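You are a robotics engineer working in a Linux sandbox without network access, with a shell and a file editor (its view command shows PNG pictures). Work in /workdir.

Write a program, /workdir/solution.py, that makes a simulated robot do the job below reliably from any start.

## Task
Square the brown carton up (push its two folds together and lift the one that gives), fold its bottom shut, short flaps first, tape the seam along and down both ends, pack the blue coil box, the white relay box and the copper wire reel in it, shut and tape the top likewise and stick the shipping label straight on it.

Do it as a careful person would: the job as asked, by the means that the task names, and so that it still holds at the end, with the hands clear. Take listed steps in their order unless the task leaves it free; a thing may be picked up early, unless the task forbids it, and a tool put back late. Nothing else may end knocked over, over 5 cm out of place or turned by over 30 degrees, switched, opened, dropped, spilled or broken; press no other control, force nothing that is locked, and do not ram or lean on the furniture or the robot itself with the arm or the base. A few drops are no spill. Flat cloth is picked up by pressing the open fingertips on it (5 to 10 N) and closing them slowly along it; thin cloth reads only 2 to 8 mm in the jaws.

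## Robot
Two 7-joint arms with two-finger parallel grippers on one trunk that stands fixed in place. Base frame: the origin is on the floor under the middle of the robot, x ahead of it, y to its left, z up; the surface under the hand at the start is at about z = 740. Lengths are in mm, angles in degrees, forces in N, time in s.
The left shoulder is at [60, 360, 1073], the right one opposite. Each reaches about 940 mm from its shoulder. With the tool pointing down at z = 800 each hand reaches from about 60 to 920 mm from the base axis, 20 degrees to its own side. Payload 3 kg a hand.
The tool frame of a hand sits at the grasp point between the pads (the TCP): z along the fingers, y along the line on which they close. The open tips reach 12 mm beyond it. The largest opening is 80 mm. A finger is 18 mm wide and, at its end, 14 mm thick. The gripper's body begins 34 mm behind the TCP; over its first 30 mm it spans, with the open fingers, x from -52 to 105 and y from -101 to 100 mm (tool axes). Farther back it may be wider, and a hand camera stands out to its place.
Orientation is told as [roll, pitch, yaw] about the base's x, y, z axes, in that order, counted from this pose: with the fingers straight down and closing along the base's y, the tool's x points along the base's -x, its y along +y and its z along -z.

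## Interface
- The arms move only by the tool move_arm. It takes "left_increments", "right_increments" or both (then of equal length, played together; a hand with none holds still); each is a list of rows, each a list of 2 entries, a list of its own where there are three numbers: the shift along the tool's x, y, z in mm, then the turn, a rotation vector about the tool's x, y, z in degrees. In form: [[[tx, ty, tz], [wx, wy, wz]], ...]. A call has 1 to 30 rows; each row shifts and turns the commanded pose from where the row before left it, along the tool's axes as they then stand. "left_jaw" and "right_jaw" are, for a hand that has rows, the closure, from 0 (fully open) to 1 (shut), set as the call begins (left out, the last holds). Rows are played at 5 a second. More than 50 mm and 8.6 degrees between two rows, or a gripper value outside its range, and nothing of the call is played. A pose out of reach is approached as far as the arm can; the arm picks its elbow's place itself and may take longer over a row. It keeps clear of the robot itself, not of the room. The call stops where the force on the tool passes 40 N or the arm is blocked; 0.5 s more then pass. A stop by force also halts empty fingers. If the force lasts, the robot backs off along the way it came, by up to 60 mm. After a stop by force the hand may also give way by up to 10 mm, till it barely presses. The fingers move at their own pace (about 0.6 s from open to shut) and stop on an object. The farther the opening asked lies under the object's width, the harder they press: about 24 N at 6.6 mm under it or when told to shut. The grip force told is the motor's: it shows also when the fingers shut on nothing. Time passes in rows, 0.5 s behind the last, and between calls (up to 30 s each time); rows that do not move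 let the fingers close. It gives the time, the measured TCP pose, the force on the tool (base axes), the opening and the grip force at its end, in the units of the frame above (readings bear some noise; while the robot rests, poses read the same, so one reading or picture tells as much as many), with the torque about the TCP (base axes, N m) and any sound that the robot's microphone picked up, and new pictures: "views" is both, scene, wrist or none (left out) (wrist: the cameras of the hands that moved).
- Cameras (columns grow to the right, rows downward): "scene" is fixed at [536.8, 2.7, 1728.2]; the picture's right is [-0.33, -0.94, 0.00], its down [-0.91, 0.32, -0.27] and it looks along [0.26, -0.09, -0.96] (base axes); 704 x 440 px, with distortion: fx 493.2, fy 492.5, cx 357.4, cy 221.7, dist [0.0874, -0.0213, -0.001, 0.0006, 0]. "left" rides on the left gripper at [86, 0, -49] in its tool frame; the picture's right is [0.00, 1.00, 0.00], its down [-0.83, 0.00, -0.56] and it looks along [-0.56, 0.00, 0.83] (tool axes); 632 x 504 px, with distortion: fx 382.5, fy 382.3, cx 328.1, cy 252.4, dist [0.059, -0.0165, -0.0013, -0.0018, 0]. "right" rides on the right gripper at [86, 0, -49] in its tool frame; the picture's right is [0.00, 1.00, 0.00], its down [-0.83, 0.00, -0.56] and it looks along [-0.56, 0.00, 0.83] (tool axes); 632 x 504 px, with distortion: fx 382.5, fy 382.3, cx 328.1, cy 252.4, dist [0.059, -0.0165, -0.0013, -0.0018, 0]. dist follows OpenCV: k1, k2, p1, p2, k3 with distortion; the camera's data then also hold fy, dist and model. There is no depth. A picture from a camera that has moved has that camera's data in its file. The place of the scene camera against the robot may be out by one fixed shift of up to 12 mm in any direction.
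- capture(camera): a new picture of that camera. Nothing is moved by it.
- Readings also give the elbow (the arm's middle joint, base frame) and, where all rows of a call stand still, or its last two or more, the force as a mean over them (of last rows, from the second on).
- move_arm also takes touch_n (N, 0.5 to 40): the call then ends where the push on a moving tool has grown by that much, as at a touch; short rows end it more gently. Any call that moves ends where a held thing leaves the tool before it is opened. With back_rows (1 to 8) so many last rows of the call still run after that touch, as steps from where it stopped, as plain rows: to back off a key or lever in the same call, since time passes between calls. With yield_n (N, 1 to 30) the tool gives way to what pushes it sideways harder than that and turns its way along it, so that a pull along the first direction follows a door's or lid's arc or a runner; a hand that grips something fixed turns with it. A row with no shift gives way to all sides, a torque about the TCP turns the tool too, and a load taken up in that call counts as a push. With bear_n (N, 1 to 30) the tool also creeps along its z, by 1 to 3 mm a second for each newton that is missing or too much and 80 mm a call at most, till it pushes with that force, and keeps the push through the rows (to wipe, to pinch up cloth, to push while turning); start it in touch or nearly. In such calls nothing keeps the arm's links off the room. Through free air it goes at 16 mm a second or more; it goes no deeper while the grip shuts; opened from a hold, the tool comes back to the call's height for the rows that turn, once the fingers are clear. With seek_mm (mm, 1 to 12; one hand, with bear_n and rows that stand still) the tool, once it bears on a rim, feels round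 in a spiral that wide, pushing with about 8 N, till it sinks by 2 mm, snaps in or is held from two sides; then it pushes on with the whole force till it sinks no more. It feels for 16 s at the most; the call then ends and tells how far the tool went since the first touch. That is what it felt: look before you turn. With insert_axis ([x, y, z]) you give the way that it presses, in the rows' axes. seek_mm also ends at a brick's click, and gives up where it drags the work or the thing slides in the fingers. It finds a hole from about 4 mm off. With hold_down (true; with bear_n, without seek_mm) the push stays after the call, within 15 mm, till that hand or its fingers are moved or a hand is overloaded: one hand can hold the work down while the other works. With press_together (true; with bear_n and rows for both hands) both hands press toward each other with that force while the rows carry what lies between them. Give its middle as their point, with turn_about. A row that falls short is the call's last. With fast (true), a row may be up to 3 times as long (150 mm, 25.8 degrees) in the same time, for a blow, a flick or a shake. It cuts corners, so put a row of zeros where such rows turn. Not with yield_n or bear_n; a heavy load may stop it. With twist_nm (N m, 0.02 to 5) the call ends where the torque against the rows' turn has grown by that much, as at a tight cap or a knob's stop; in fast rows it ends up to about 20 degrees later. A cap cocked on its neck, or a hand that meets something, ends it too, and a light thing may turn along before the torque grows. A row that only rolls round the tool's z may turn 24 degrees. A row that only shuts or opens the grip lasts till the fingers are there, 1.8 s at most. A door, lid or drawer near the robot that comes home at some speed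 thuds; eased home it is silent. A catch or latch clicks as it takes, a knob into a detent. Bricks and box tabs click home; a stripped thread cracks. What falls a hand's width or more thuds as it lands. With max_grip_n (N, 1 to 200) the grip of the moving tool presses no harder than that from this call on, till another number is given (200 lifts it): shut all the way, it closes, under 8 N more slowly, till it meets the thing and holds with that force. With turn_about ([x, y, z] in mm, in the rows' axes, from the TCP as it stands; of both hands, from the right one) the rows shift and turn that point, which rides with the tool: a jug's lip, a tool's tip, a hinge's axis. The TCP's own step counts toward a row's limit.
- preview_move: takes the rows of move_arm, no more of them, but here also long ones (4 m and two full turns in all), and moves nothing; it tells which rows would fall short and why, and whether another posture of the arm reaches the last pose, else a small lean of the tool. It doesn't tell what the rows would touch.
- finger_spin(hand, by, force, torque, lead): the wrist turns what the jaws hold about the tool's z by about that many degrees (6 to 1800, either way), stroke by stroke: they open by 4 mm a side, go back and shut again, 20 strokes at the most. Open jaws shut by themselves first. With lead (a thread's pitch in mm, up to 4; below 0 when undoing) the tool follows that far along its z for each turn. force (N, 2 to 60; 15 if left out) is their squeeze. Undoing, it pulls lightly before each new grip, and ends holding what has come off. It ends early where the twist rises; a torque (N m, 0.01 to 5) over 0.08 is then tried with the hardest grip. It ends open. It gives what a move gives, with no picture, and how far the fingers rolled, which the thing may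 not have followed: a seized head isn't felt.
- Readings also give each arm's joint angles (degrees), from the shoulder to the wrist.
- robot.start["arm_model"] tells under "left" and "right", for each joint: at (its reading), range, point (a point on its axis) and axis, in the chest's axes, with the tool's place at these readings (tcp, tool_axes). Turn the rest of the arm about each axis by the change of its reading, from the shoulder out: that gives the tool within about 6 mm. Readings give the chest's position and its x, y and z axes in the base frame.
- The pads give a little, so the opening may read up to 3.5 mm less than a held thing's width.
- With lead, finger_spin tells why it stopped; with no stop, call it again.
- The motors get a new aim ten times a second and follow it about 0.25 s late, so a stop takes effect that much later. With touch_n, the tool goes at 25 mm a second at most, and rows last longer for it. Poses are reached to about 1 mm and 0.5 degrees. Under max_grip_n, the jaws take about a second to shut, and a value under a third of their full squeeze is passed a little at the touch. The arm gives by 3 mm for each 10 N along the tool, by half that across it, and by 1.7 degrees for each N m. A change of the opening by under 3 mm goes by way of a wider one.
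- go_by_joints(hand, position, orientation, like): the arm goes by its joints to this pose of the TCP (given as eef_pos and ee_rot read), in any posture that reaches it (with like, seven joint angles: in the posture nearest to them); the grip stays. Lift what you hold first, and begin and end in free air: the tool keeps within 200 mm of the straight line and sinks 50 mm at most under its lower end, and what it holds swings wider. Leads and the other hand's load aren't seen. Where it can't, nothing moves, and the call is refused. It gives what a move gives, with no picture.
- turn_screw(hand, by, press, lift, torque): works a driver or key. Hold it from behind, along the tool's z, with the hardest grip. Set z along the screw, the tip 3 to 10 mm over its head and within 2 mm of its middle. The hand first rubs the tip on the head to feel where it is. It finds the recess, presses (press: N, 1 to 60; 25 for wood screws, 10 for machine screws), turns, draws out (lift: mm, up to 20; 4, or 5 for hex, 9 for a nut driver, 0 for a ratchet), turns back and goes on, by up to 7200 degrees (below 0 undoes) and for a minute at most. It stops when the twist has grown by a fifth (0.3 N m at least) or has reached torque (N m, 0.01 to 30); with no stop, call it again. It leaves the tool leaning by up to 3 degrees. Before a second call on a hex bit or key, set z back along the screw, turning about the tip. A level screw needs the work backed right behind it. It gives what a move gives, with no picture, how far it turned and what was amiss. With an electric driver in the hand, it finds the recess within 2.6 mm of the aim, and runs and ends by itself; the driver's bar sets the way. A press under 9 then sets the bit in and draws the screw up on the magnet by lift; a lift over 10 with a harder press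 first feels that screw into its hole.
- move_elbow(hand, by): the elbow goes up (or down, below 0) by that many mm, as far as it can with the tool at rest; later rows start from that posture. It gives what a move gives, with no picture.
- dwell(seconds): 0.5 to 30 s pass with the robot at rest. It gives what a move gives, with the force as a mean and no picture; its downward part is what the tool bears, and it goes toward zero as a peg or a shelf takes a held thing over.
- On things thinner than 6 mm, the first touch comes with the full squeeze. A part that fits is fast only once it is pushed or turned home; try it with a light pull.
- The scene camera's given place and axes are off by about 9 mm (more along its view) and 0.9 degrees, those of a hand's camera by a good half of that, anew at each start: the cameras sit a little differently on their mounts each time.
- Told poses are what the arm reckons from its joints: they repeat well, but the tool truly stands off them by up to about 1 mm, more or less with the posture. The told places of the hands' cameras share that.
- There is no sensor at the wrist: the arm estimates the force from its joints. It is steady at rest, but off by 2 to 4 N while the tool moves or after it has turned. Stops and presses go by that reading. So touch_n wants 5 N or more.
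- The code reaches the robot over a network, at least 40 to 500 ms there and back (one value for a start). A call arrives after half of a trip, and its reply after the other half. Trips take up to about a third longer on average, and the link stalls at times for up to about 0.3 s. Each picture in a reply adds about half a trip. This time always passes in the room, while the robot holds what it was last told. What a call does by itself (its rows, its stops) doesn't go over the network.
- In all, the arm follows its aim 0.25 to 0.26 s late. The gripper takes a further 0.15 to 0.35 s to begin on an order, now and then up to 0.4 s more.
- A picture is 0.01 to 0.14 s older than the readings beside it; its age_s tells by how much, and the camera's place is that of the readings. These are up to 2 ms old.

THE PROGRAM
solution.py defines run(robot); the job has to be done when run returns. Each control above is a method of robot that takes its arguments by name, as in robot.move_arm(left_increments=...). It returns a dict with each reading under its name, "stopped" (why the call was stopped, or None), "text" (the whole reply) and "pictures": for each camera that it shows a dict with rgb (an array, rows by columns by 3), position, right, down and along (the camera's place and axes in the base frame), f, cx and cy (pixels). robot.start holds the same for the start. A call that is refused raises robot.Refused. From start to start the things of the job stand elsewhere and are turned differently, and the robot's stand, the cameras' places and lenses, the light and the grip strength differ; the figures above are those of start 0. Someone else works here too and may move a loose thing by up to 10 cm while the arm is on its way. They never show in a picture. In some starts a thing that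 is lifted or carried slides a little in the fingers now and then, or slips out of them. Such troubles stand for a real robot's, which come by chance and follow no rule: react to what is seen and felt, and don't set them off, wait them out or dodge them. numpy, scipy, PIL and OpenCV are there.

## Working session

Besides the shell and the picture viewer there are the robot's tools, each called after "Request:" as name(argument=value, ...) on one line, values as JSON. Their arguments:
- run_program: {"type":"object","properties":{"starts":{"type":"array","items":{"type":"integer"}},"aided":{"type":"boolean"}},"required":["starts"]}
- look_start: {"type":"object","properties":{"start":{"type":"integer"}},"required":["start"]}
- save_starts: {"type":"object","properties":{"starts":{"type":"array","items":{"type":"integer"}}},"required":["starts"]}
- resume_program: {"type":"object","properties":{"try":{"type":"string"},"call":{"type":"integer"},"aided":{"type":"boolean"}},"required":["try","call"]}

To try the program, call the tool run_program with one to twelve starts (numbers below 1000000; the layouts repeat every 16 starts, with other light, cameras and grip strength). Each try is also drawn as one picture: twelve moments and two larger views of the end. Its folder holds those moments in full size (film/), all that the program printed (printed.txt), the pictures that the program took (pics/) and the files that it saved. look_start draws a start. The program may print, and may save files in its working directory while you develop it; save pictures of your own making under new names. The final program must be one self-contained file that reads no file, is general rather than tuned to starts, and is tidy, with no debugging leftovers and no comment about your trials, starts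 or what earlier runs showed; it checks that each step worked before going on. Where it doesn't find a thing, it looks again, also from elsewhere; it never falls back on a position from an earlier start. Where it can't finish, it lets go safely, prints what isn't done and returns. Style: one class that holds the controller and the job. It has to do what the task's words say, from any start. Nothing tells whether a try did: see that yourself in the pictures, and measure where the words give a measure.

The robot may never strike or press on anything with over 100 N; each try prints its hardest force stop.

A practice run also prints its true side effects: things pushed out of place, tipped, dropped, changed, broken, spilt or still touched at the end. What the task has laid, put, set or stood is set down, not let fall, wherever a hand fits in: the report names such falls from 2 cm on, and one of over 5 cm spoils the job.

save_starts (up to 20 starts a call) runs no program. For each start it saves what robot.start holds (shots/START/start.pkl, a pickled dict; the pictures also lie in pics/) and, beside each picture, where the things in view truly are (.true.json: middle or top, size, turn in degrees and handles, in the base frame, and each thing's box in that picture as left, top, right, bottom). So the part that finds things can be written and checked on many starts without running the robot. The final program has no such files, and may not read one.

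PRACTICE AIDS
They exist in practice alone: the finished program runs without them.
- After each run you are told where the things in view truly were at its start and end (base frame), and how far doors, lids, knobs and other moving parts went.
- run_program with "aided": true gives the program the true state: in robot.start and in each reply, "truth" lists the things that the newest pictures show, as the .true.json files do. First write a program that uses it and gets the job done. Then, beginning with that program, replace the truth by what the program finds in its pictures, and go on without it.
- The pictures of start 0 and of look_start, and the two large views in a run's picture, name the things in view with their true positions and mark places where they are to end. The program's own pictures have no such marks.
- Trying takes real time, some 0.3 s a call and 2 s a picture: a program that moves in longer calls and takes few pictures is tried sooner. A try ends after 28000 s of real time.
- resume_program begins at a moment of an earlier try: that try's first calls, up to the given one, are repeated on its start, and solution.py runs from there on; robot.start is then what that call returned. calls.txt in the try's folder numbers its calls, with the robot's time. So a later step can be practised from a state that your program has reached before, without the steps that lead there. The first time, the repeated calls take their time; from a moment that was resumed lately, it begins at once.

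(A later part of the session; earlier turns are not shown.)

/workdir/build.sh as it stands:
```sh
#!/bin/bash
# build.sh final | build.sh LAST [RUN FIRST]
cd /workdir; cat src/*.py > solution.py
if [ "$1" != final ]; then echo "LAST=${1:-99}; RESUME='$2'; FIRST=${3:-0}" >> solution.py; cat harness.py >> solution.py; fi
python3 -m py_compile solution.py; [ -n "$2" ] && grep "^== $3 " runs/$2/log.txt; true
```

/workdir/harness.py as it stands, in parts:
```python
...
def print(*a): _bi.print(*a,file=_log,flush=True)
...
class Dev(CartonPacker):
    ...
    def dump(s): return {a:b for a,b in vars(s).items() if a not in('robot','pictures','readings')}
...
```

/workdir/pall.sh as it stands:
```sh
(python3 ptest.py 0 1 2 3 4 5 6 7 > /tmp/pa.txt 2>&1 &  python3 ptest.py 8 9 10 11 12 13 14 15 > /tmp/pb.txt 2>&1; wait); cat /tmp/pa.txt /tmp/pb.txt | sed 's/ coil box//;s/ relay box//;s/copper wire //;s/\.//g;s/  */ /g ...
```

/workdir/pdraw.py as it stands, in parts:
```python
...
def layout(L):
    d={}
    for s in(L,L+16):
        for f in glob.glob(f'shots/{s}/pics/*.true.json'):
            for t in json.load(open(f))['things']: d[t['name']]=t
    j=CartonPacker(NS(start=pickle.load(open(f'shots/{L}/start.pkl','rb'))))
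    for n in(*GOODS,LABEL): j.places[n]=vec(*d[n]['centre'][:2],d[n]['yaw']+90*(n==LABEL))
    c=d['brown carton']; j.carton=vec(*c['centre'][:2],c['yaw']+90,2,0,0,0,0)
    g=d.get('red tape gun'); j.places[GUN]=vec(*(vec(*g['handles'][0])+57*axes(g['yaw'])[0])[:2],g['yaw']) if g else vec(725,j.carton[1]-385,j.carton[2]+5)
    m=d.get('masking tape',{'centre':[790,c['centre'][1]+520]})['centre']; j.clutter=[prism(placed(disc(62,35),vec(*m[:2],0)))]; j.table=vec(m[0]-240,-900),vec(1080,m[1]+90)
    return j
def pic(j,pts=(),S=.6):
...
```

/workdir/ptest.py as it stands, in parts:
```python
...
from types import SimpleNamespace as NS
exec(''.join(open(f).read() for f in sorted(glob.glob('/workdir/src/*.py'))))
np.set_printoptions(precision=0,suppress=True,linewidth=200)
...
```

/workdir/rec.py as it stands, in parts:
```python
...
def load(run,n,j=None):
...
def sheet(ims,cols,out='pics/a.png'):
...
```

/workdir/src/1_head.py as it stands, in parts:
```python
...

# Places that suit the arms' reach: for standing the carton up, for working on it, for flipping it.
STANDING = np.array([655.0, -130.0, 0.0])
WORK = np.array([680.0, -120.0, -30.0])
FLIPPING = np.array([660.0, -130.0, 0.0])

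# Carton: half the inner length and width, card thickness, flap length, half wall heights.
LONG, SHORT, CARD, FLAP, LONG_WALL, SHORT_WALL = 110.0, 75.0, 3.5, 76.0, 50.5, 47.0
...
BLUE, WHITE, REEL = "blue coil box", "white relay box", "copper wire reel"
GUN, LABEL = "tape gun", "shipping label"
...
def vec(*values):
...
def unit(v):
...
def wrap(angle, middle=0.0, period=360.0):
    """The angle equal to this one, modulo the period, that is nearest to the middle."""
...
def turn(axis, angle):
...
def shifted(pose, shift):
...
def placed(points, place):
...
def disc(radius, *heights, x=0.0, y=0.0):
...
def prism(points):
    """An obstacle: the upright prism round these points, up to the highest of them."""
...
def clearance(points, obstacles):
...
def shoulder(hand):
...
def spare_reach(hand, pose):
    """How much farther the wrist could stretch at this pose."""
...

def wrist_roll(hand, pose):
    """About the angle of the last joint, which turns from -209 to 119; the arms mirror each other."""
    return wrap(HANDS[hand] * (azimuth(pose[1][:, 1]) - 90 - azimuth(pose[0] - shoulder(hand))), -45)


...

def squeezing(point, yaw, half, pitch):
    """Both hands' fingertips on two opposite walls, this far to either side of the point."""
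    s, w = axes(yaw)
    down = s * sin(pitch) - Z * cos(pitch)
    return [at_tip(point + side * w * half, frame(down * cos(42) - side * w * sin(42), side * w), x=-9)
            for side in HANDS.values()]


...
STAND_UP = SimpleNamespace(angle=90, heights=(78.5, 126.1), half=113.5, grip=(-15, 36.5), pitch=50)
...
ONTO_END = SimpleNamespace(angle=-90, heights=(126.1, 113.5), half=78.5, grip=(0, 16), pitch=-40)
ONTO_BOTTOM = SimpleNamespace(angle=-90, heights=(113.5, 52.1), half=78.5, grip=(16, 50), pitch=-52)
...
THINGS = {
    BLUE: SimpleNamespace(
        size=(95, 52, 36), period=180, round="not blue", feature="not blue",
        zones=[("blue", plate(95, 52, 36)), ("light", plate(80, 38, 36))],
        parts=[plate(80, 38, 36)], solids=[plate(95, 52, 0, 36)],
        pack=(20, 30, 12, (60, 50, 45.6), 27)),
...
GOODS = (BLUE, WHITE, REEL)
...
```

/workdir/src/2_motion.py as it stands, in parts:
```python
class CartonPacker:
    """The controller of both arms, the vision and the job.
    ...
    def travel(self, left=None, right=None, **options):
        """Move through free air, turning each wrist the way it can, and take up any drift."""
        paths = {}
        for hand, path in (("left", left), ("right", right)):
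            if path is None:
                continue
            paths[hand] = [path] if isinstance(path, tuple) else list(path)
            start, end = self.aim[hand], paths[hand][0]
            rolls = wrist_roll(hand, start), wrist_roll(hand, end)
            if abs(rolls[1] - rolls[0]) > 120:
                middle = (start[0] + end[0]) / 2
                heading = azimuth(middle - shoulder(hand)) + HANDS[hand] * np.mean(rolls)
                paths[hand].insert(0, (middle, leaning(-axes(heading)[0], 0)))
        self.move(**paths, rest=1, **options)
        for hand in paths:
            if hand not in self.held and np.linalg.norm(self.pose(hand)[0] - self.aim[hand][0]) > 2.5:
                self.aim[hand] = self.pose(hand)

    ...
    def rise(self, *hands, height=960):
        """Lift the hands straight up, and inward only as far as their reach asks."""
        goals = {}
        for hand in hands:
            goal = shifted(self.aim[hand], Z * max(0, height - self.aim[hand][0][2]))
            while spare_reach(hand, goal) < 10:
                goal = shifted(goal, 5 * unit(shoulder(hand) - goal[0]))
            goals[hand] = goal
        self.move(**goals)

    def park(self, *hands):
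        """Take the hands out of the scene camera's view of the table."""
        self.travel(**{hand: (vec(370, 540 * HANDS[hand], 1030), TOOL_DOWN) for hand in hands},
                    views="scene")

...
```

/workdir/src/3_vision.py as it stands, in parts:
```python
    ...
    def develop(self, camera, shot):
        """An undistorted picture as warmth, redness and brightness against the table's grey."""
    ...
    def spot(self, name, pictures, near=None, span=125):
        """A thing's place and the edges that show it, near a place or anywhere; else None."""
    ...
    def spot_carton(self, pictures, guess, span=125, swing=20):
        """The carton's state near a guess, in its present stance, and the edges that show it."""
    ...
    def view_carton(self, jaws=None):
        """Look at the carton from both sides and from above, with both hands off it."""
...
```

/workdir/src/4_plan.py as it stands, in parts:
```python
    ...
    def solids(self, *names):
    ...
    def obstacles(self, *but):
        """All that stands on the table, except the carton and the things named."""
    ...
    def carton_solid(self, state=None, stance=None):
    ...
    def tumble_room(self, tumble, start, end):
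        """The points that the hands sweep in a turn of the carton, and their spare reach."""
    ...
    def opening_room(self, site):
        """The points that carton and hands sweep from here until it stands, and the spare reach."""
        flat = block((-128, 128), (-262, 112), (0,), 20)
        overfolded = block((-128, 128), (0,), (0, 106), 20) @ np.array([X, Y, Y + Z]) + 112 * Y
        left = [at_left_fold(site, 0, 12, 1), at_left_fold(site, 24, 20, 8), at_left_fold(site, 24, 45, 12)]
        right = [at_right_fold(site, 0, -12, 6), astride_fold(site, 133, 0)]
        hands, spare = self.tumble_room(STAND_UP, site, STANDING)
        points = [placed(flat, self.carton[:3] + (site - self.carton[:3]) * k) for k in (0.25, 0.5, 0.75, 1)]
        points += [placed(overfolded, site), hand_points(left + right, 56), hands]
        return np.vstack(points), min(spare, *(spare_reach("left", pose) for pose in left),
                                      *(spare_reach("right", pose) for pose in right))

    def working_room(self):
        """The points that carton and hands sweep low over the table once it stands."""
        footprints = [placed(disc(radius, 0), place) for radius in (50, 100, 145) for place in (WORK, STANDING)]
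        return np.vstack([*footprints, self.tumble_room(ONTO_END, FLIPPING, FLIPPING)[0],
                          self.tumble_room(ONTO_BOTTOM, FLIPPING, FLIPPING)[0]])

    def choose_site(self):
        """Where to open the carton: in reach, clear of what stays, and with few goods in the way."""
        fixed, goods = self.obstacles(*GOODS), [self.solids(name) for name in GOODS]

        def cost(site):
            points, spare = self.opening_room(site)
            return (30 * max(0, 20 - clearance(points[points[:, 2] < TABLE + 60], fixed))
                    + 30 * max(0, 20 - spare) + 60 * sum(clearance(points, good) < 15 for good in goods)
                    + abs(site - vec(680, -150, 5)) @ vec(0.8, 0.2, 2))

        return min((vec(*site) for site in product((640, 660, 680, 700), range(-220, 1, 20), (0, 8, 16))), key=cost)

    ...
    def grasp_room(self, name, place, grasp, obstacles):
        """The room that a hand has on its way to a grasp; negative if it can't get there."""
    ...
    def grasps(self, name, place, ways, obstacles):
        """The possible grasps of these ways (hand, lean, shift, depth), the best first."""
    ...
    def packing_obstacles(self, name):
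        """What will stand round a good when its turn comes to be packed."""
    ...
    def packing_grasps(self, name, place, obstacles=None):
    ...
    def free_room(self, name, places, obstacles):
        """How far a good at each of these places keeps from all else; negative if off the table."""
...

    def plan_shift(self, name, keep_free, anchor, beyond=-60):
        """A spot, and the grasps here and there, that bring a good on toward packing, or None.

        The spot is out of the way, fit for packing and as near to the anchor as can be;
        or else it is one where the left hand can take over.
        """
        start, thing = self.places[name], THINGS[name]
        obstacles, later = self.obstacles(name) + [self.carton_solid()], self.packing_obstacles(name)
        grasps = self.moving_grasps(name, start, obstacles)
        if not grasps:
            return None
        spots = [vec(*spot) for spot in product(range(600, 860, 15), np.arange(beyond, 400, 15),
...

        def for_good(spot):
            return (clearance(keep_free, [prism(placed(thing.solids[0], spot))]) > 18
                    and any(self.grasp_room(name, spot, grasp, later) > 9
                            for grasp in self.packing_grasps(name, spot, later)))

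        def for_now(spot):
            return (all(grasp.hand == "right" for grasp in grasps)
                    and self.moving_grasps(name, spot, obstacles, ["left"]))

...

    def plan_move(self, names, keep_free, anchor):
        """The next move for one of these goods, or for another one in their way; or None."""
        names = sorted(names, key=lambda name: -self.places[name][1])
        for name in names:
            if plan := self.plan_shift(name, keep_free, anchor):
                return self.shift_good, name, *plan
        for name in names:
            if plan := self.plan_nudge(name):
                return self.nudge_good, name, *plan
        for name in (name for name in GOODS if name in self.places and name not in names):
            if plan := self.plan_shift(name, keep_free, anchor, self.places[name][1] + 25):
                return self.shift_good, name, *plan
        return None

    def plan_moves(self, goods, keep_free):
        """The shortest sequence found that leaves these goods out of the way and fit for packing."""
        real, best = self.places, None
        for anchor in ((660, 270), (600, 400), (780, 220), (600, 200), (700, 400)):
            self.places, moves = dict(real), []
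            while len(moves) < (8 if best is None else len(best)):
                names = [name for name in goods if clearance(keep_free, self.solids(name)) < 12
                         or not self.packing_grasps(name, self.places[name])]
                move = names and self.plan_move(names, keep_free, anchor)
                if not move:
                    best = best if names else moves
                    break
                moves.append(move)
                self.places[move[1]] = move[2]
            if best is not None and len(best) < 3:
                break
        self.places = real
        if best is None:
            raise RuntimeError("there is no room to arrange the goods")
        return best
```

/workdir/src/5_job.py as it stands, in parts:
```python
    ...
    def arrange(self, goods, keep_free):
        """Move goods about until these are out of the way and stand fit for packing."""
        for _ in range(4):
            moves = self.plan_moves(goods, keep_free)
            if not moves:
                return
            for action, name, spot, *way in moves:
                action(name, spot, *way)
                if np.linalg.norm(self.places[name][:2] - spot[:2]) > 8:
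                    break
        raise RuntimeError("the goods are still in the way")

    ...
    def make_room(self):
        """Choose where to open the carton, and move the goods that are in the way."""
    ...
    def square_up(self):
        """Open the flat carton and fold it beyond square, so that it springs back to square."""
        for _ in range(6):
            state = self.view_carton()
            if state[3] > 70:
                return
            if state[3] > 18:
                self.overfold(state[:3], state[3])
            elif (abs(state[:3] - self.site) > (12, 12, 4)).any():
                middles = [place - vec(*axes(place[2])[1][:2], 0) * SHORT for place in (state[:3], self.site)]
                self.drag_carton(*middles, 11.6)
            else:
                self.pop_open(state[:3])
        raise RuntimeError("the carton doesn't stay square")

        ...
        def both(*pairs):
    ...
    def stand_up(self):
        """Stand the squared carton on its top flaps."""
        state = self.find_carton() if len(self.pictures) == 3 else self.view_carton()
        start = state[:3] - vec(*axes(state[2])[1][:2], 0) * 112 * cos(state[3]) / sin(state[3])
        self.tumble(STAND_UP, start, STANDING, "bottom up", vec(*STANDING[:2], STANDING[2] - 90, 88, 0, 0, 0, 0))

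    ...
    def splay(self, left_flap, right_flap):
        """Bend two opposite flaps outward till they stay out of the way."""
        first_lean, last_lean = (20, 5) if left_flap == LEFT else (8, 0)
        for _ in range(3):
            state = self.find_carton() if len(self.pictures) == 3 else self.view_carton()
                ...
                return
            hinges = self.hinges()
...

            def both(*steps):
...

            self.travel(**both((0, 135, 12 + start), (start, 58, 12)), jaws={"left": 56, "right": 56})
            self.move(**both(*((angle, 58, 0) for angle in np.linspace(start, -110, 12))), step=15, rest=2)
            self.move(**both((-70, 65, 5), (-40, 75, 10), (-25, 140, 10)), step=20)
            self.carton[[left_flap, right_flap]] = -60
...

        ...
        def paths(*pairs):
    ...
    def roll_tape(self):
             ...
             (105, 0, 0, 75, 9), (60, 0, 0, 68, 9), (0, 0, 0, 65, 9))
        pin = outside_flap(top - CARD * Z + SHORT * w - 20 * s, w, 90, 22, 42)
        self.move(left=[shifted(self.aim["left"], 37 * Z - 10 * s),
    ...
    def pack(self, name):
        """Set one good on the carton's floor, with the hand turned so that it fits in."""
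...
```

```bash
cd /workdir; python3 - <<'E'
import sys; sys.path.insert(0,'/workdir')
from pdraw import *
G={}
for L in range(16):
    j0=layout(L); o=[]
    for s in(L,L+16):
        st=pickle.load(open(f'shots/{s}/start.pkl','rb')); j=CartonPacker(NS(start=st)); p=j.develop('scene',st['pictures']['scene'])
        c=j.spot_carton([p],j0.carton,60,5); r=j.spot(GUN,[p])
        if r and c.share>.6:
            d=r.place-c.place[:3]; R=turn(Z,j0.carton[2]-c.place[2]); o.append((r.score,j0.carton[:3]+vec(*(R@vec(*d[:2],0))[:2],d[2]-1.3)))
    print(L,o); 
    if o: G[L]=max(o,key=lambda x:x[0])[1].tolist()
json.dump(G,open('guns.json','w'))
E
```

```text
0 [(0.8439532518386841, array([ 724.6, -525.6,    8.9]))]
1 [(0.8599556684494019, array([ 736.7, -601.2,   -8.6]))]
2 []
3 [(0.783545970916748, array([ 732.3, -615.9,    9.4])), (0.8232147097587585, array([ 730.6, -612.5,    9.3]))]
4 [(0.8345286250114441, array([ 729.5, -661.5,    9.4])), (0.8281665444374084, array([ 733.7, -664.8,   10.1]))]
5 []
6 [(0.7140328288078308, array([ 742.7, -605. ,   15. ])), (0.8134562373161316, array([ 741.4, -599.6,   15.6]))]
7 [(0.7969511151313782, array([ 732.3, -569.7,    9. ])), (0.8049341440200806, array([ 728.6, -565.8,    9.6]))]
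8 [(0.8222108483314514, array([ 710.3, -610.9,   13.1]))]
9 [(0.8256498575210571, array([ 720.8, -516.7,   -8.5]))]
10 [(0.8294349312782288, array([ 742. , -424.4,   32. ]))]
11 []
12 [(0.8566202521324158, array([ 789. , -484.6,    0.6]))]
13 [(0.8740123510360718, array([ 822.9, -577.5,   10.4])), (0.8234376311302185, array([ 809.6, -574.4,    9.5]))]
14 [(0.867393434047699, array([ 767.7, -555.1,   -6.8])), (0.863434910774231, array([ 764.1, -548.3,   -7.8]))]
15 [(0.7760837078094482, array([ 726.8, -621.1,    4.9]))]
```

```bash
cd /workdir; python3 - <<'E'
def sub(p,*pairs):
    s=open('/workdir/'+p).read()
    for a,b in zip(pairs[::2],pairs[1::2]):
        assert a in s,(p,a); s=s.replace(a,b)
    open('/workdir/'+p,'w').write(s)
open('/workdir/ed.py','w').write('''def sub(p,*pairs):
    import glob
    p=glob.glob('/workdir/src/%s*'%p)[0] if len(p)==1 else '/workdir/'+p
    s=open(p).read()
    for a,b in zip(pairs[::2],pairs[1::2]):
        if isinstance(a,tuple):
            i=s.index(a[0]); k=s.index(a[1],i) if a[1] else len(s); s=s[:i]+b+s[k:]
        else:
            assert a in s,(p,a); s=s.replace(a,b)
    open(p,'w').write(s)
''')
from ed import sub
sub('pdraw.py',"    m=d.get('masking","    G=json.load(open('guns.json'))\n    if not g and str(L) in G: j.places[GUN]=vec(*G[str(L)])\n    m=d.get('masking")
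open('/workdir/ptest.py','w').write('''from pdraw import *
np.set_printoptions(precision=0)
for L in map(int,sys.argv[1:]):
    j=layout(L); t0=time.time(); o=[]
    def sh(name,spot,grasp,setting): o.append('%s%s%d>%d,%d,%d'%(name[0].upper(),grasp.hand[0],grasp.lean,*spot)); j.places[name]=spot
    def nu(name,spot,way): o.append('nudge%s%s%d>%d,%d'%(name[0].upper(),way[0][0],way[1],*spot[:2])); j.places[name]=spot
    j.nudge_good=nu; j.shift_good=sh
    try:
        j.make_room(); p,sp=j.opening_room(j.site); r=clearance(p,j.obstacles(*GOODS)); j.stance='upright'; j.carton=vec(*WORK,90,-55,-55,-55,-55)
        for n in GOODS: o.append('|'); j.arrange([n],placed(disc(90,0),j.carton)); del j.places[n]
    except RuntimeError as e: o.append('FAIL')
    print(L,'site',j.site,'room %.0f'%r if 'r' in dir() else '',*o,'%ds'%(time.time()-t0))
''')
sub('1',('# Places that suit','# Carton: half'),'''# Places that suit the arms' reach: for working on the carton, and for turning it between the hands.
WORK = np.array([680.0, -120.0, -30.0])
TURNING = (660.0, (-200.0, -130.0))

''',
'def wrist_roll(','''def within_reach(hand, pose):
    """This pose in free air, drawn in toward the shoulder as far as need be."""
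    while spare_reach(hand, pose) < 10:
        pose = shifted(pose, 4 * unit((shoulder(hand) - pose[0]) * vec(1, 1, 0)))
    return pose


def wrist_roll(''',
'def squeezing(','''def turning_place(site):
    """Where the carton is turned between the hands: as near as may be to where it was opened."""
    return vec(TURNING[0], np.clip(site[1], *TURNING[1]), 0)


def squeezing(''')
sub('2',('        goals = {}\n','    def park'),'''        self.move(**{hand: within_reach(hand, shifted(self.aim[hand], max(0, height - self.aim[hand][0][2]) * Z))
                     for hand in hands})

''','''            start, end = self.aim[hand], paths[hand][0]
''','''            paths[hand][:-1] = [within_reach(hand, pose) for pose in paths[hand][:-1]]
            start, end = self.aim[hand], paths[hand][0]
''')
sub('4','site, STANDING)','site, turning_place(site))',
('        footprints = [','    def choose_site'),'''        turning = turning_place(self.site)
        footprints = [placed(disc(radius, 0), place) for radius in (50, 100, 145) for place in (WORK, turning)]
        return np.vstack([*footprints, *(self.tumble_room(tumble, turning, turning)[0]
                                         for tumble in (ONTO_END, ONTO_BOTTOM))])

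''','''return min((vec(*site) for site in product((640, 660, 680, 700), range(-220, 1, 20), (0, 8, 16))), key=cost)''',
'''sites = product(np.arange(self.table[0][0] + 70, 711, 20), range(-260, 1, 15), (0, 8, 16))
        return min((vec(*site) for site in sites), key=cost)''',
'def plan_shift(self, name, keep_free, anchor, beyond=-60):','def plan_shift(self, name, keep_free, anchor, to_pack, beyond=-60):',
'''        The spot is out of the way, fit for packing and as near''','''        The spot is out of the way, fit for packing if that is asked, and as near''',
('        def for_good(spot)','        def for_now'),'''        def for_good(spot):
            return self.settled(name, spot, keep_free, later if to_pack else None, 6)

''',
'    def plan_shift(','''    def settled(self, name, place, keep_free, later, margin=0):
        """Whether a good stands out of the way on the left; given what stands `later`, fit to pack."""
        if clearance(keep_free, [prism(placed(THINGS[name].solids[0], place))]) < 12 + margin:
            return False
        return place[1] > 60 if later is None else any(
            self.grasp_room(name, place, grasp, later) > 3 + margin
            for grasp in self.packing_grasps(name, place, later))

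    def plan_shift(''',
'def plan_move(self, names, keep_free, anchor):','def plan_move(self, names, keep_free, anchor, to_pack):',
'self.plan_shift(name, keep_free, anchor):','self.plan_shift(name, keep_free, anchor, name in to_pack):',
'self.plan_shift(name, keep_free, anchor, self.places','self.plan_shift(name, keep_free, anchor, name in to_pack, self.places',
('    def plan_moves',None),'''    def plan_moves(self, goods, keep_free):
        """The shortest sequence found that settles these goods; if need be, only the first fit to pack."""
        real, best = self.places, None
        for to_pack, anchor in product((goods, goods[:1]), ((660, 270), (600, 400), (780, 220), (600, 200))):
            self.places, moves = dict(real), []
            while len(moves) < (4 + 4 * (len(to_pack) == 1) if best is None else len(best) - 1) + 1:
                names = [name for name in goods if not self.settled(
                    name, self.places[name], keep_free, self.packing_obstacles(name) if name in to_pack else None)]
                move = names and self.plan_move(names, keep_free, anchor, to_pack)
                if not move:
                    best = best if names else moves
                    break
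                moves.append(move)
                self.places[move[1]] = move[2]
            if best is not None and (len(best) < 3 or anchor == (600, 200)):
                break
        self.places = real
        if best is None:
            raise RuntimeError("there is no room to arrange the goods")
        return best

''')
sub('5','''        self.tumble(STAND_UP, start, STANDING, "bottom up", vec(*STANDING[:2], STANDING[2] - 90, 88, 0, 0, 0, 0))''',
'''        end = turning_place(self.site)
        self.tumble(STAND_UP, start, end, "bottom up", vec(*end[:2], -90, 88, 0, 0, 0, 0))''',
'''        state = self.view_carton()
        if self.stance == "bottom up" and''','''        state, turning = self.view_carton(), turning_place(self.site)
        if self.stance == "bottom up" and''','FLIPPING','turning',
'np.linspace(start, -110, 12)','np.linspace(start, -105, 12)',
'''self.move(**both((-70, 65, 5), (-40, 75, 10), (-25, 140, 10)), step=20)''','''self.travel(**both((-70, 65, 5), (-40, 75, 10), (-25, 140, 10), (-40, 150, 30)), step=20)''',
'w, 90, 22, 42)','w, 90, 22, 32)',
'''        for _ in range(4):
            moves = self.plan_moves(goods, keep_free)
            if not moves:
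                return
            for action, name, spot, *way in moves:
                action(name, spot, *way)
                if np.linalg.norm(self.places[name][:2] - spot[:2]) > 8:
                    break
''','''        for _ in range(4):
            for action, name, spot, *way in self.plan_moves(goods, keep_free):
                action(name, spot, *way)
                if np.linalg.norm(self.places[name][:2] - spot[:2]) > 8:
                    break
            else:
                return
''')
E
sed -i 's/sed .*$/cat/' pall.sh; bash pall.sh
```

```text
0 site [ 620. -110.    8.] room 27 Bl-15>645,330,30 nudgeWl35>769,40 Wl0>735,270,150 | | | 4s
1 site [ 640. -185.   16.] room 24 Wl0>660,270,30 Cl-15>615,345,0 Bl0>615,165,120 | | | 3s
2 site [ 660. -170.    8.] room 15 Bl-15>645,270,30 | | | 1s
3 site [ 680. -155.    8.] room 12 Wl0>660,330,60 Bl0>735,165,0 | | | 1s
4 site [ 660. -155.    8.] room 14 Bl0>645,285,0 Wr-30>735,135,0 Wl-15>735,150,120 | | | 5s
5 site [ 660. -155.    8.] room 19 Cl0>705,150,0 Wl0>615,295,0 Bl-15>630,210,30 | | | 6s
6 site [ 620. -215.   16.] room 7 Cl0>600,210,0 nudgeBl0>745,177 | | | 1s
7 site [ 680. -155.    8.] room 22 Bl0>645,270,60 Wl0>630,390,30 | | | 1s
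8 site [ 660. -185.    8.] room 29 Cl-30>660,270,0 Bl-15>630,360,30 nudgeWl0>677,99 Wl0>630,180,120 | | | 4s
9 site [ 680. -110.    8.] room 26 Bl-15>630,360,30 | | | 1s
10 site [620.  -5.  16.] room 20 Bl0>810,240,120 | | | 1s
11 site [640. -20.   0.] room 21 Bl0>735,270,0 | | | 1s
12 site [670. -80.   8.] room 34 Bl0>660,285,90 nudgeWl0>768,163 Wl-30>765,180,150 | | | 3s
13 site [ 670. -170.   16.] room 34 FAIL 23s
14 site [ 670. -155.    8.] room 21 Bl-15>675,375,0 | | | 0s
15 site [ 680. -185.    8.] room 13 Bl0>660,300,30 Wl0>765,225,150 | | | 1s
```

```bash
cd /workdir; python3 - <<'E'
from pdraw import *
j=layout(13); pm=j.plan_move
def f(names,kf,anchor,tp):
    m=pm(names,kf,anchor,tp); print(anchor,len(tp),[n[0] for n in names],m and (m[0].__name__,m[1][0],m[2].round(),m[3] if len(m)==4 else (m[3].hand,m[3].lean,round(m[3].heading)))); return m
j.plan_move=f
try: j.make_room()
except Exception as e: print(e)
E
```

```text
(660, 270) 3 ['b', 'w', 'c'] ('shift_good', 'b', array([675., 255.,   0.]), ('right', -35, 206))
(660, 270) 3 ['w', 'c'] ('nudge_good', 'w', array([660.,  42.,  85.]), ('left', 0, 180))
(660, 270) 3 ['w', 'c'] ('shift_good', 'c', array([645., 165.,   0.]), ('right', 0, 75))
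(660, 270) 3 ['w'] ('shift_good', 'b', array([675., 280.,   0.]), ('left', 0, 0))
(660, 270) 3 ['w'] ('shift_good', 'b', array([675., 305.,   0.]), ('left', 0, 0))
(600, 400) 3 ['b', 'w', 'c'] ('shift_good', 'b', array([675., 255.,   0.]), ('right', -35, 206))
(600, 400) 3 ['w', 'c'] ('nudge_good', 'w', array([660.,  42.,  85.]), ('left', 0, 180))
(600, 400) 3 ['w', 'c'] ('shift_good', 'c', array([645., 165.,   0.]), ('right', 0, 75))
(600, 400) 3 ['w'] ('shift_good', 'b', array([675., 340.,   0.]), ('left', 0, 0))
(600, 400) 3 ['w'] ('shift_good', 'w', array([720., 225.,  90.]), ('left', -30, 265))
(780, 220) 3 ['b', 'w', 'c'] ('shift_good', 'b', array([675., 255.,   0.]), ('right', -35, 206))
(780, 220) 3 ['w', 'c'] ('nudge_good', 'w', array([660.,  42.,  85.]), ('left', 0, 180))
(780, 220) 3 ['w', 'c'] ('shift_good', 'c', array([660., 150.,   0.]), ('right', 0, 75))
(780, 220) 3 ['w'] ('shift_good', 'b', array([705., 280., 120.]), ('left', 0, 0))
(780, 220) 3 ['w'] ('shift_good', 'b', array([705., 305., 120.]), ('left', 0, 300))
(600, 200) 3 ['b', 'w', 'c'] ('shift_good', 'b', array([675., 255.,   0.]), ('right', -35, 206))
(600, 200) 3 ['w', 'c'] ('nudge_good', 'w', array([660.,  42.,  85.]), ('left', 0, 180))
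(600, 200) 3 ['w', 'c'] ('shift_good', 'c', array([645., 165.,   0.]), ('right', 0, 75))
(600, 200) 3 ['w'] ('shift_good', 'b', array([645., 280.,  90.]), ('left', 0, 0))
(600, 200) 3 ['w'] ('shift_good', 'b', array([645., 305.,  90.]), ('left', 0, 270))
(660, 270) 1 ['b', 'c'] ('shift_good', 'b', array([675., 255.,   0.]), ('right', -35, 206))
(660, 270) 1 ['c'] ('shift_good', 'b', array([675., 280.,   0.]), ('left', 0, 0))
(660, 270) 1 ['c'] ('shift_good', 'b', array([675., 305.,   0.]), ('left', 0, 0))
(660, 270) 1 ['c'] ('shift_good', 'b', array([675., 330.,   0.]), ('left', 0, 0))
(660, 270) 1 ['c'] None
(600, 400) 1 ['b', 'c'] ('shift_good', 'b', array([675., 255.,   0.]), ('right', -35, 206))
(600, 400) 1 ['c'] ('shift_good', 'b', array([675., 340.,   0.]), ('left', 0, 0))
(600, 400) 1 ['c'] None
(780, 220) 1 ['b', 'c'] ('shift_good', 'b', array([675., 255.,   0.]), ('right', -35, 206))
(780, 220) 1 ['c'] ('shift_good', 'b', array([705., 280., 120.]), ('left', 0, 0))
(780, 220) 1 ['c'] ('shift_good', 'b', array([705., 305., 120.]), ('left', 0, 300))
(780, 220) 1 ['c'] ('shift_good', 'b', array([690., 330., 150.]), ('left', 0, 300))
(780, 220) 1 ['c'] None
(600, 200) 1 ['b', 'c'] ('shift_good', 'b', array([675., 255.,   0.]), ('right', -35, 206))
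(600, 200) 1 ['c'] ('shift_good', 'b', array([645., 280.,  90.]), ('left', 0, 0))
(600, 200) 1 ['c'] ('shift_good', 'b', array([645., 305.,  90.]), ('left', 0, 270))
(600, 200) 1 ['c'] ('shift_good', 'b', array([675., 330.,  30.]), ('left', 0, 270))
(600, 200) 1 ['c'] None
there is no room to arrange the goods
```

```bash
cd /workdir; python3 - <<'E'
from ed import sub
sub('4','for grasp in grasps[:4]:','for grasp in kinds:',
'''        if not grasps:
            return None
        spots =''','''        kinds = [next(grasp for grasp in grasps if (grasp.hand, grasp.lean) == kind)
                 for kind in dict.fromkeys((grasp.hand, grasp.lean) for grasp in grasps)]
        if not grasps:
            return None
        spots =''',
'        names = sorted(names, key=lambda name: -self.places[name][1])\n','        names = sorted(names, key=lambda name: np.linalg.norm(self.places[name][:2] - anchor))\n')
E
cat > rtest.py <<'E'
from pdraw import *
rng=np.random.default_rng(int(sys.argv[1])); bad=[]; N=int(sys.argv[2]); counts=[]
for k in range(N):
    j=layout(int(rng.integers(16)))
    for n in GOODS: del j.places[n]
    j.places[LABEL]=j.places[LABEL]+rng.normal(0,(20,25,8))
    for n in GOODS:
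        while True:
            p=vec(rng.triangular(590,660,920),j.carton[1]+rng.uniform(100,480),rng.uniform(0,180))
            if j.free_room(n,[p],j.obstacles()+[j.carton_solid()])[0]>14: break
        j.places[n]=p
    im=pic(j,S=.4); o=[]
    def mv(name,spot,*a): o.append(name); j.places[name]=spot
    j.nudge_good=j.shift_good=mv
    try:
        j.make_room(); j.stance='upright'; j.carton=vec(*WORK,90,-55,-55,-55,-55)
        for n in GOODS: j.arrange([n],placed(disc(90,0),j.carton)); del j.places[n]
        counts.append(len(o))
    except RuntimeError as e: cv2.putText(im,j.stance+str(len(j.places)),(3,15),0,.5,(0,0,0)); bad.append(im)
print('moves',np.bincount(counts),'failed',len(bad))
if bad: sheet(bad,3,'pics/r%s.png'%sys.argv[1])
E
bash pall.sh; python3 rtest.py 1 30 & python3 rtest.py 2 30; wait
```

```text
0 site [ 620. -110.    8.] room 27 Bl-35>645,330,0 nudgeWl35>769,40 Wl0>735,270,150 | | | 4s
1 site [ 640. -185.   16.] room 24 Wl0>660,270,30 Bl0>615,360,120 Cl-15>705,195,0 | | | 2s
2 site [ 660. -170.    8.] room 15 Bl-15>645,270,30 | | | 1s
3 site [ 680. -155.    8.] room 12 Wl-30>645,315,30 Bl0>735,165,0 | | | 1s
4 site [ 660. -155.    8.] room 14 Br-35>645,270,0 Wr-15>720,120,0 Wl-15>735,150,120 | | | 5s
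5 site [ 660. -155.    8.] room 19 Cl0>705,150,0 Wl0>615,295,0 Bl-15>630,210,30 | | | 4s
6 site [ 620. -215.   16.] room 7 Cl0>600,210,0 nudgeBl0>745,177 | | | 1s
7 site [ 680. -155.    8.] room 22 Bl0>645,270,60 Wl0>630,390,30 | | | 1s
8 site [ 660. -185.    8.] room 29 Cl-30>660,270,0 Bl-15>630,360,30 nudgeWl0>677,99 Wl0>630,180,120 | | | 3s
9 site [ 680. -110.    8.] room 26 Bl-15>630,360,30 | | | 1s
10 site [620.  -5.  16.] room 20 Bl0>810,240,120 | | | 1s
11 site [640. -20.   0.] room 21 Bl0>735,270,0 | | | 1s
12 site [670. -80.   8.] room 34 Bl0>660,285,90 nudgeWl0>768,163 Wl-30>765,180,150 | | | 2s
13 site [ 670. -170.   16.] room 13 Cl-30>645,345,0 Br-35>675,0,30 Bl-15>720,270,90 nudgeWl0>649,201 | | | 4s
14 site [ 670. -155.    8.] room 21 Bl-15>675,375,0 | | | 0s
15 site [ 680. -185.    8.] room 13 Bl-30>645,285,30 Wl0>615,375,30 | | | 1s
moves [ 0  7  9 10  1] failed 3
moves [ 0  5 16  3  2  1  1] failed 2
```

```bash
cd /workdir; python3 - <<'E'
from ed import sub
sub('4',('        for suits, (least, most) in','    def nudging'),'''        for suits, options, (least, most) in product(
                (for_good, for_now), (kinds[:2], kinds[2:]), ((30, np.inf), (14, 30))):
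            for spot in (spot for spot, room in zip(spots, rooms)
                         if options and least < room <= most and suits(spot)):
                turns = range(0, 360, 15) if name == REEL else (spot[2], spot[2] + 180)
                for grasp in options:
                    for heading in sorted(turns, key=lambda heading: abs(wrap(heading - grasp.heading))):
                        setting = SimpleNamespace(**{**vars(grasp), "heading": heading})
                        if self.grasp_room(name, spot, setting, obstacles) > 9:
                            return spot, grasp, setting
        return None

''')
E
bash pall.sh | cut -c22- | grep -v "^ room ..  *[A-Z]l[-0-9]*>[0-9,]* |"; sed -i 's/j.make_room()$/j.make_room()/' dry.py; python3 dry.py 6 13 10 | grep -v "table\|hands"; ./build.sh 3
```

```text
  8.] room 27 Bl-15>645,330,30 nudgeWl35>769,40 Wl0>735,270,150 | | | 3s
 16.] room 24 Wl0>660,270,30 Bl0>615,360,120 Cl-15>705,195,0 | | | 2s
  8.] room 15 Bl-15>645,270,30 | | | 1s
  8.] room 12 Wl0>660,330,60 Bl0>735,165,0 | | | 1s
  8.] room 14 Bl0>645,285,0 Wr-30>735,135,0 Wl-15>735,150,120 | | | 6s
  8.] room 19 Cl0>705,150,0 Wl0>615,295,0 Bl-15>630,210,30 | | | 5s
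 16.] room 7 Cl0>600,210,0 nudgeBl0>745,177 | | | 1s
  8.] room 22 Bl0>645,270,60 Wl0>630,390,30 | | | 1s
  8.] room 29 Cl-30>660,270,0 Bl-15>630,360,30 nudgeWl0>677,99 Wl0>630,180,120 | | | 3s
  8.] room 26 Bl-15>630,360,30 | | | 1s
6.] room 20 Bl0>810,240,120 | | | 1s
0.] room 21 Bl0>735,270,0 | | | 1s
8.] room 34 Bl0>660,285,90 nudgeWl0>768,163 Wl-30>765,180,150 | | | 2s
  16.] room 13 Cl-30>645,345,0 Br-35>675,0,30 Bl-15>720,270,90 nudgeWl0>649,201 | | | 4s
   8.] room 21 Bl-15>675,375,0 | | | 0s
   8.] room 13 Bl0>660,300,30 Wl0>765,225,150 | | | 1s
pick:1129 l feeder 6:5 13:10
drag:1168 l feeder 6:3
drag:1168 l goods 6:-4 13:-4
drag:1169 l feeder 6:3
drag:1169 l goods 6:-4 13:-4
drag:1170 l feeder 6:12
drag:1170 l goods 6:4 13:6
tumble:1281 l feeder 6:9
tumble:1283 l reach 6:3
tumble:1283 l feeder 6:9
tumble:1286 l reach 6:4
tumble:1287 l reach 6:7
tumble:1287 l feeder 6:6
tumble:1290 l reach 6:9
tumble:1290 l feeder 6:6
splay:1367 l reach all 12
splay:1369 l reach all -1
splay:1369 r reach all 2
fold_short_flaps:1393 r reach all 12
roll_tape:1483 l feeder 6:10
take_label:1559 l feeder all 2
pick:1123 r reach 13:12
pick:1129 r reach 13:7
set_down:1141 r reach 13:10
set_down:1142 r reach 13:7
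set_down:1145 r reach 13:11
roll_tape:1471 r reach 13:-18
stick_label:1579 r reach 13:8 10:8
pick:1123 l reach 10:11
```

Request:
run_program(starts=[0,13,6,4], aided=true)

```text
start 0: the program ran to its end; ended at 259 s after 87 calls; force stops 3, the hardest at 45 N; side effects: none; picture: runs/051_start0/film.png
truly, at the start (base frame, mm): brown carton middle [740.0, -120.0, 742.0], turned -90.0 degrees; blue coil box middle [613.0, 32.0, 758.0], turned -2.0 degrees; brown carton inside top [695.0, -120.0, 818.0], turned -90.0 degrees; white relay box middle [879.0, 40.0, 757.0], turned -95.0 degrees; copper wire reel middle [665.0, 240.0, 760.0], turned -168.0 degrees; shipping label middle [843.0, 185.0, 815.0], turned -90.0 degrees; brown carton back bottom flap middle [651.0, -270.0, 751.0], turned to 0.0 degrees (shut 90.0, open 0.0); brown carton back wall middle [740.0, -270.0, 751.0], turned to 178.0 degrees (shut 90.0, open 0.0); brown carton front bottom flap middle [651.0, -120.0, 742.0], turned to 0.0 degrees (shut 90.0, open 0.0); brown carton back top flap middle [829.0, -270.0, 751.0], turned to 0.0 degrees (shut 90.0, open 0.0); brown carton left bottom flap middle [655.0, -85.0, 748.0], turned to 0.0 degrees (shut 90.0, open 0.0); red tape gun middle [764.0, -491.0, 769.0], turned 10.0 degrees; brown carton left wall middle [740.0, -85.0, 748.0], turned to 2.0 degrees (shut 90.0, open 0.0); brown carton front top flap middle [829.0, -120.0, 742.0], turned to 0.0 degrees (shut 90.0, open 0.0); brown carton left top flap middle [825.0, -85.0, 748.0], turned to 0.0 degrees (shut 90.0, open 0.0)
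truly, at the end (base frame, mm): blue coil box middle [659.0, 330.0, 758.0], turned 30.0 degrees; white relay box middle [719.0, 165.0, 757.0], turned -150.0 degrees; copper wire reel middle [665.0, 240.0, 760.0], turned -168.0 degrees; shipping label middle [843.0, 185.0, 815.0], turned -90.0 degrees
truly, parts that move: brown carton back bottom flap turns from 90 (shut) to 0 (open) degrees: 0 at the start, 0 to 0.3 on the way, 0.3 at the end; brown carton back wall turns from 90 (shut) to 0 (open) degrees: 178 at the start, 45.1 to 178 on the way, 102 at the end; brown carton front bottom flap turns from 90 (shut) to 0 (open) degrees: 0 at the start, 0 to 0.1 on the way, 0.1 at the end; brown carton back top flap turns from 90 (shut) to 0 (open) degrees: 0 at the start, 0 to 0.4 on the way, 0.4 at the end; brown carton left bottom flap turns from 90 (shut) to 0 (open) degrees: 0 at the start, 0 to 0.1 on the way, 0.1 at the end; brown carton left wall turns from 90 (shut) to 0 (open) degrees: 2 at the start, 2 to 134.9 on the way, 78 at the end; brown carton front top flap turns from 90 (shut) to 0 (open) degrees: 0 at the start, -0.1 to 0.3 on the way, 0.3 at the end; brown carton left top flap turns from 90 (shut) to 0 (open) degrees: 0 at the start, 0 to 0.1 on the way, 0.1 at the end

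start 13: the program ran to its end; ended at 154 s after 27 calls; force stops 0; side effects: none; picture: runs/051_start13/film.png
truly, at the start (base frame, mm): brown carton middle [699.0, -214.0, 742.0], turned -77.0 degrees; blue coil box middle [918.0, -172.0, 758.0], turned 26.0 degrees; brown carton inside top [656.0, -225.0, 818.0], turned -77.0 degrees; white relay box middle [679.0, 150.0, 757.0], turned 85.0 degrees; copper wire reel middle [780.0, -46.0, 760.0], turned -55.0 degrees; shipping label middle [778.0, 100.0, 815.0], turned -72.0 degrees; brown carton back bottom flap middle [647.0, -381.0, 751.0], turned to 0.0 degrees (shut 90.0, open 0.0); brown carton front bottom flap middle [613.0, -235.0, 742.0], turned to 0.0 degrees (shut 90.0, open 0.0); brown carton left bottom flap middle [608.0, -200.0, 748.0], turned to 0.0 degrees (shut 90.0, open 0.0); brown carton right bottom flap middle [659.0, -414.0, 744.0], turned to -0.0 degrees (shut 90.0, open 0.0); label feeder middle [809.0, 110.0, 777.0], turned -72.0 degrees; brown carton back wall middle [734.0, -360.0, 751.0], turned to 178.0 degrees (shut 90.0, open 0.0); brown carton left wall middle [691.0, -180.0, 748.0], turned to 2.0 degrees (shut 90.0, open 0.0); masking tape middle [840.0, 305.0, 752.0], turned -90.0 degrees; brown carton left top flap middle [773.0, -160.0, 748.0], turned to 0.0 degrees (shut 90.0, open 0.0); brown carton back top flap middle [820.0, -339.0, 751.0], turned to 0.0 degrees (shut 90.0, open 0.0)
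truly, at the end (base frame, mm): blue coil box middle [972.0, -182.0, 758.0], turned 24.0 degrees; brown carton inside top [656.0, -225.0, 818.0], turned -77.0 degrees; white relay box middle [679.0, 150.0, 757.0], turned 85.0 degrees; copper wire reel middle [659.0, 270.0, 760.0], turned -54.0 degrees; shipping label middle [778.0, 100.0, 815.0], turned -72.0 degrees; brown carton back bottom flap middle [647.0, -381.0, 751.0], turned to 0.0 degrees (shut 90.0, open 0.0); brown carton right bottom flap middle [659.0, -414.0, 744.0], turned to -0.0 degrees (shut 90.0, open 0.0)
truly, parts that move: brown carton back bottom flap turns from 90 (shut) to 0 (open) degrees: 0 at the start, 0 to 0 on the way, 0 at the end; brown carton front bottom flap turns from 90 (shut) to 0 (open) degrees: 0 at the start, 0 to 0 on the way, 0 at the end; brown carton left bottom flap turns from 90 (shut) to 0 (open) degrees: 0 at the start, 0 to 0 on the way, 0 at the end; brown carton right bottom flap turns from 90 (shut) to 0 (open) degrees: -0 at the start, -0 to -0 on the way, -0 at the end; brown carton back wall turns from 90 (shut) to 0 (open) degrees: 178 at the start, 178 to 178 on the way, 178 at the end; brown carton left wall turns from 90 (shut) to 0 (open) degrees: 2 at the start, 2 to 2 on the way, 2 at the end; brown carton left top flap turns from 90 (shut) to 0 (open) degrees: 0 at the start, 0 to 0 on the way, 0 at the end; brown carton back top flap turns from 90 (shut) to 0 (open) degrees: 0 at the start, 0 to 0 on the way, 0 at the end

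start 6: the program ran to its end; ended at 182 s after 58 calls; force stops 0; side effects: none; picture: runs/051_start6/film.png
truly, at the start (base frame, mm): brown carton middle [735.0, -206.0, 742.0], turned -72.0 degrees; blue coil box middle [752.0, 138.0, 758.0], turned -167.0 degrees; brown carton inside top [693.0, -220.0, 818.0], turned -72.0 degrees; white relay box middle [670.0, 275.0, 757.0], turned -43.0 degrees; copper wire reel middle [630.0, 69.0, 760.0], turned 102.0 degrees; shipping label middle [779.0, 9.0, 815.0], turned -92.0 degrees; brown carton left bottom flap middle [643.0, -199.0, 748.0], turned to 0.0 degrees (shut 90.0, open 0.0); brown carton front bottom flap middle [651.0, -234.0, 742.0], turned to 0.0 degrees (shut 90.0, open 0.0); brown carton back bottom flap middle [698.0, -376.0, 751.0], turned to 0.0 degrees (shut 90.0, open 0.0); brown carton left wall middle [724.0, -172.0, 748.0], turned to 2.0 degrees (shut 90.0, open 0.0); label feeder middle [812.0, 8.0, 777.0], turned -92.0 degrees; masking tape middle [790.0, 305.0, 752.0], turned -90.0 degrees; brown carton back wall middle [782.0, -348.0, 751.0], turned to 178.0 degrees (shut 90.0, open 0.0); brown carton left top flap middle [805.0, -146.0, 748.0], turned to 0.0 degrees (shut 90.0, open 0.0); brown carton front top flap middle [819.0, -178.0, 742.0], turned to 0.0 degrees (shut 90.0, open 0.0)
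truly, at the end (base frame, mm): brown carton middle [580.0, -201.0, 866.0], turned -90.0 degrees; blue coil box middle [746.0, 173.0, 758.0], turned -165.0 degrees; brown carton inside top [657.0, -202.0, 911.0], turned -90.0 degrees; white relay box middle [670.0, 275.0, 757.0], turned -43.0 degrees; copper wire reel middle [600.0, 209.0, 760.0], turned 102.0 degrees; shipping label middle [779.0, 9.0, 815.0], turned -92.0 degrees; brown carton right bottom flap middle [656.0, -313.0, 951.0], turned to -0.0 degrees (shut 90.0, open 0.0); brown carton right wall middle [657.0, -313.0, 866.0], turned to 90.1 degrees (shut 90.0, open 0.0); brown carton front bottom flap middle [580.0, -201.0, 955.0], turned to 0.1 degrees (shut 90.0, open 0.0); brown carton right top flap middle [656.0, -313.0, 782.0], turned to -0.0 degrees (shut 90.0, open 0.0)
truly, parts that move: brown carton left bottom flap turns from 90 (shut) to 0 (open) degrees: 0 at the start, 0 to 0 on the way, 0 at the end; brown carton front bottom flap turns from 90 (shut) to 0 (open) degrees: 0 at the start, 0 to 0.1 on the way, 0.1 at the end; brown carton back bottom flap turns from 90 (shut) to 0 (open) degrees: 0 at the start, 0 to 0 on the way, 0 at the end; brown carton left wall turns from 90 (shut) to 0 (open) degrees: 2 at the start, 2 to 135 on the way, 90.1 at the end; brown carton back wall turns from 90 (shut) to 0 (open) degrees: 178 at the start, 45 to 178 on the way, 89.9 at the end; brown carton left top flap turns from 90 (shut) to 0 (open) degrees: 0 at the start, 0 to 0 on the way, 0 at the end; brown carton front top flap turns from 90 (shut) to 0 (open) degrees: 0 at the start, 0 to 0.8 on the way, 0.8 at the end; brown carton back top flap turns from 90 (shut) to 0 (open) degrees: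 0 at the start, 0 to 0.1 on the way, 0.1 at the end

start 4: the program ran to its end; ended at 225 s after 84 calls; force stops 0; side effects: none; picture: runs/051_start4/film.png
truly, at the start (base frame, mm): brown carton middle [740.0, -270.0, 742.0], turned -90.0 degrees; blue coil box middle [662.0, 25.0, 758.0], turned 101.0 degrees; brown carton inside top [695.0, -270.0, 818.0], turned -90.0 degrees; white relay box middle [737.0, -101.0, 757.0], turned 116.0 degrees; copper wire reel middle [640.0, 178.0, 760.0], turned -68.0 degrees; shipping label middle [843.0, 35.0, 815.0], turned -90.0 degrees; brown carton back bottom flap middle [651.0, -420.0, 751.0], turned to 0.0 degrees (shut 90.0, open 0.0); brown carton front bottom flap middle [651.0, -270.0, 742.0], turned to 0.0 degrees (shut 90.0, open 0.0); brown carton left bottom flap middle [655.0, -235.0, 748.0], turned to 0.0 degrees (shut 90.0, open 0.0); brown carton right bottom flap middle [655.0, -455.0, 744.0], turned to -0.0 degrees (shut 90.0, open 0.0); brown carton back wall middle [740.0, -420.0, 751.0], turned to 178.0 degrees (shut 90.0, open 0.0); brown carton left wall middle [740.0, -235.0, 748.0], turned to 2.0 degrees (shut 90.0, open 0.0); masking tape middle [790.0, 255.0, 752.0], turned -90.0 degrees
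truly, at the end (base frame, mm): brown carton middle [682.0, -167.0, 742.0], turned -75.0 degrees; blue coil box middle [644.0, 284.0, 758.0], turned -180.0 degrees; white relay box middle [721.0, 164.0, 757.0], turned 0.0 degrees; copper wire reel middle [640.0, 178.0, 760.0], turned -68.0 degrees; shipping label middle [843.0, 35.0, 815.0], turned -90.0 degrees; brown carton right bottom flap middle [633.0, -312.0, 816.0], turned to -0.0 degrees (shut 90.0, open 0.0); brown carton back bottom flap middle [605.0, -221.0, 892.0], turned to 0.0 degrees (shut 90.0, open 0.0)
truly, parts that move: brown carton back bottom flap turns from 90 (shut) to 0 (open) degrees: 0 at the start, 0 to 0 on the way, 0 at the end; brown carton front bottom flap turns from 90 (shut) to 0 (open) degrees: 0 at the start, 0 to 0.1 on the way, 0.1 at the end; brown carton left bottom flap turns from 90 (shut) to 0 (open) degrees: 0 at the start, 0 to 0 on the way, 0 at the end; brown carton right bottom flap turns from 90 (shut) to 0 (open) degrees: -0 at the start, -0 to -0 on the way, -0 at the end; brown carton back wall turns from 90 (shut) to 0 (open) degrees: 178 at the start, 45 to 178 on the way, 102.2 at the end; brown carton left wall turns from 90 (shut) to 0 (open) degrees: 2 at the start, 2 to 135 on the way, 77.8 at the end; brown carton left top flap turns from 90 (shut) to 0 (open) degrees: 0 at the start, 0 to 0 on the way, 0 at the end; brown carton front top flap turns from 90 (shut) to 0 (open) degrees: 0 at the start, 0 to 0.1 on the way, 0.1 at the end
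```

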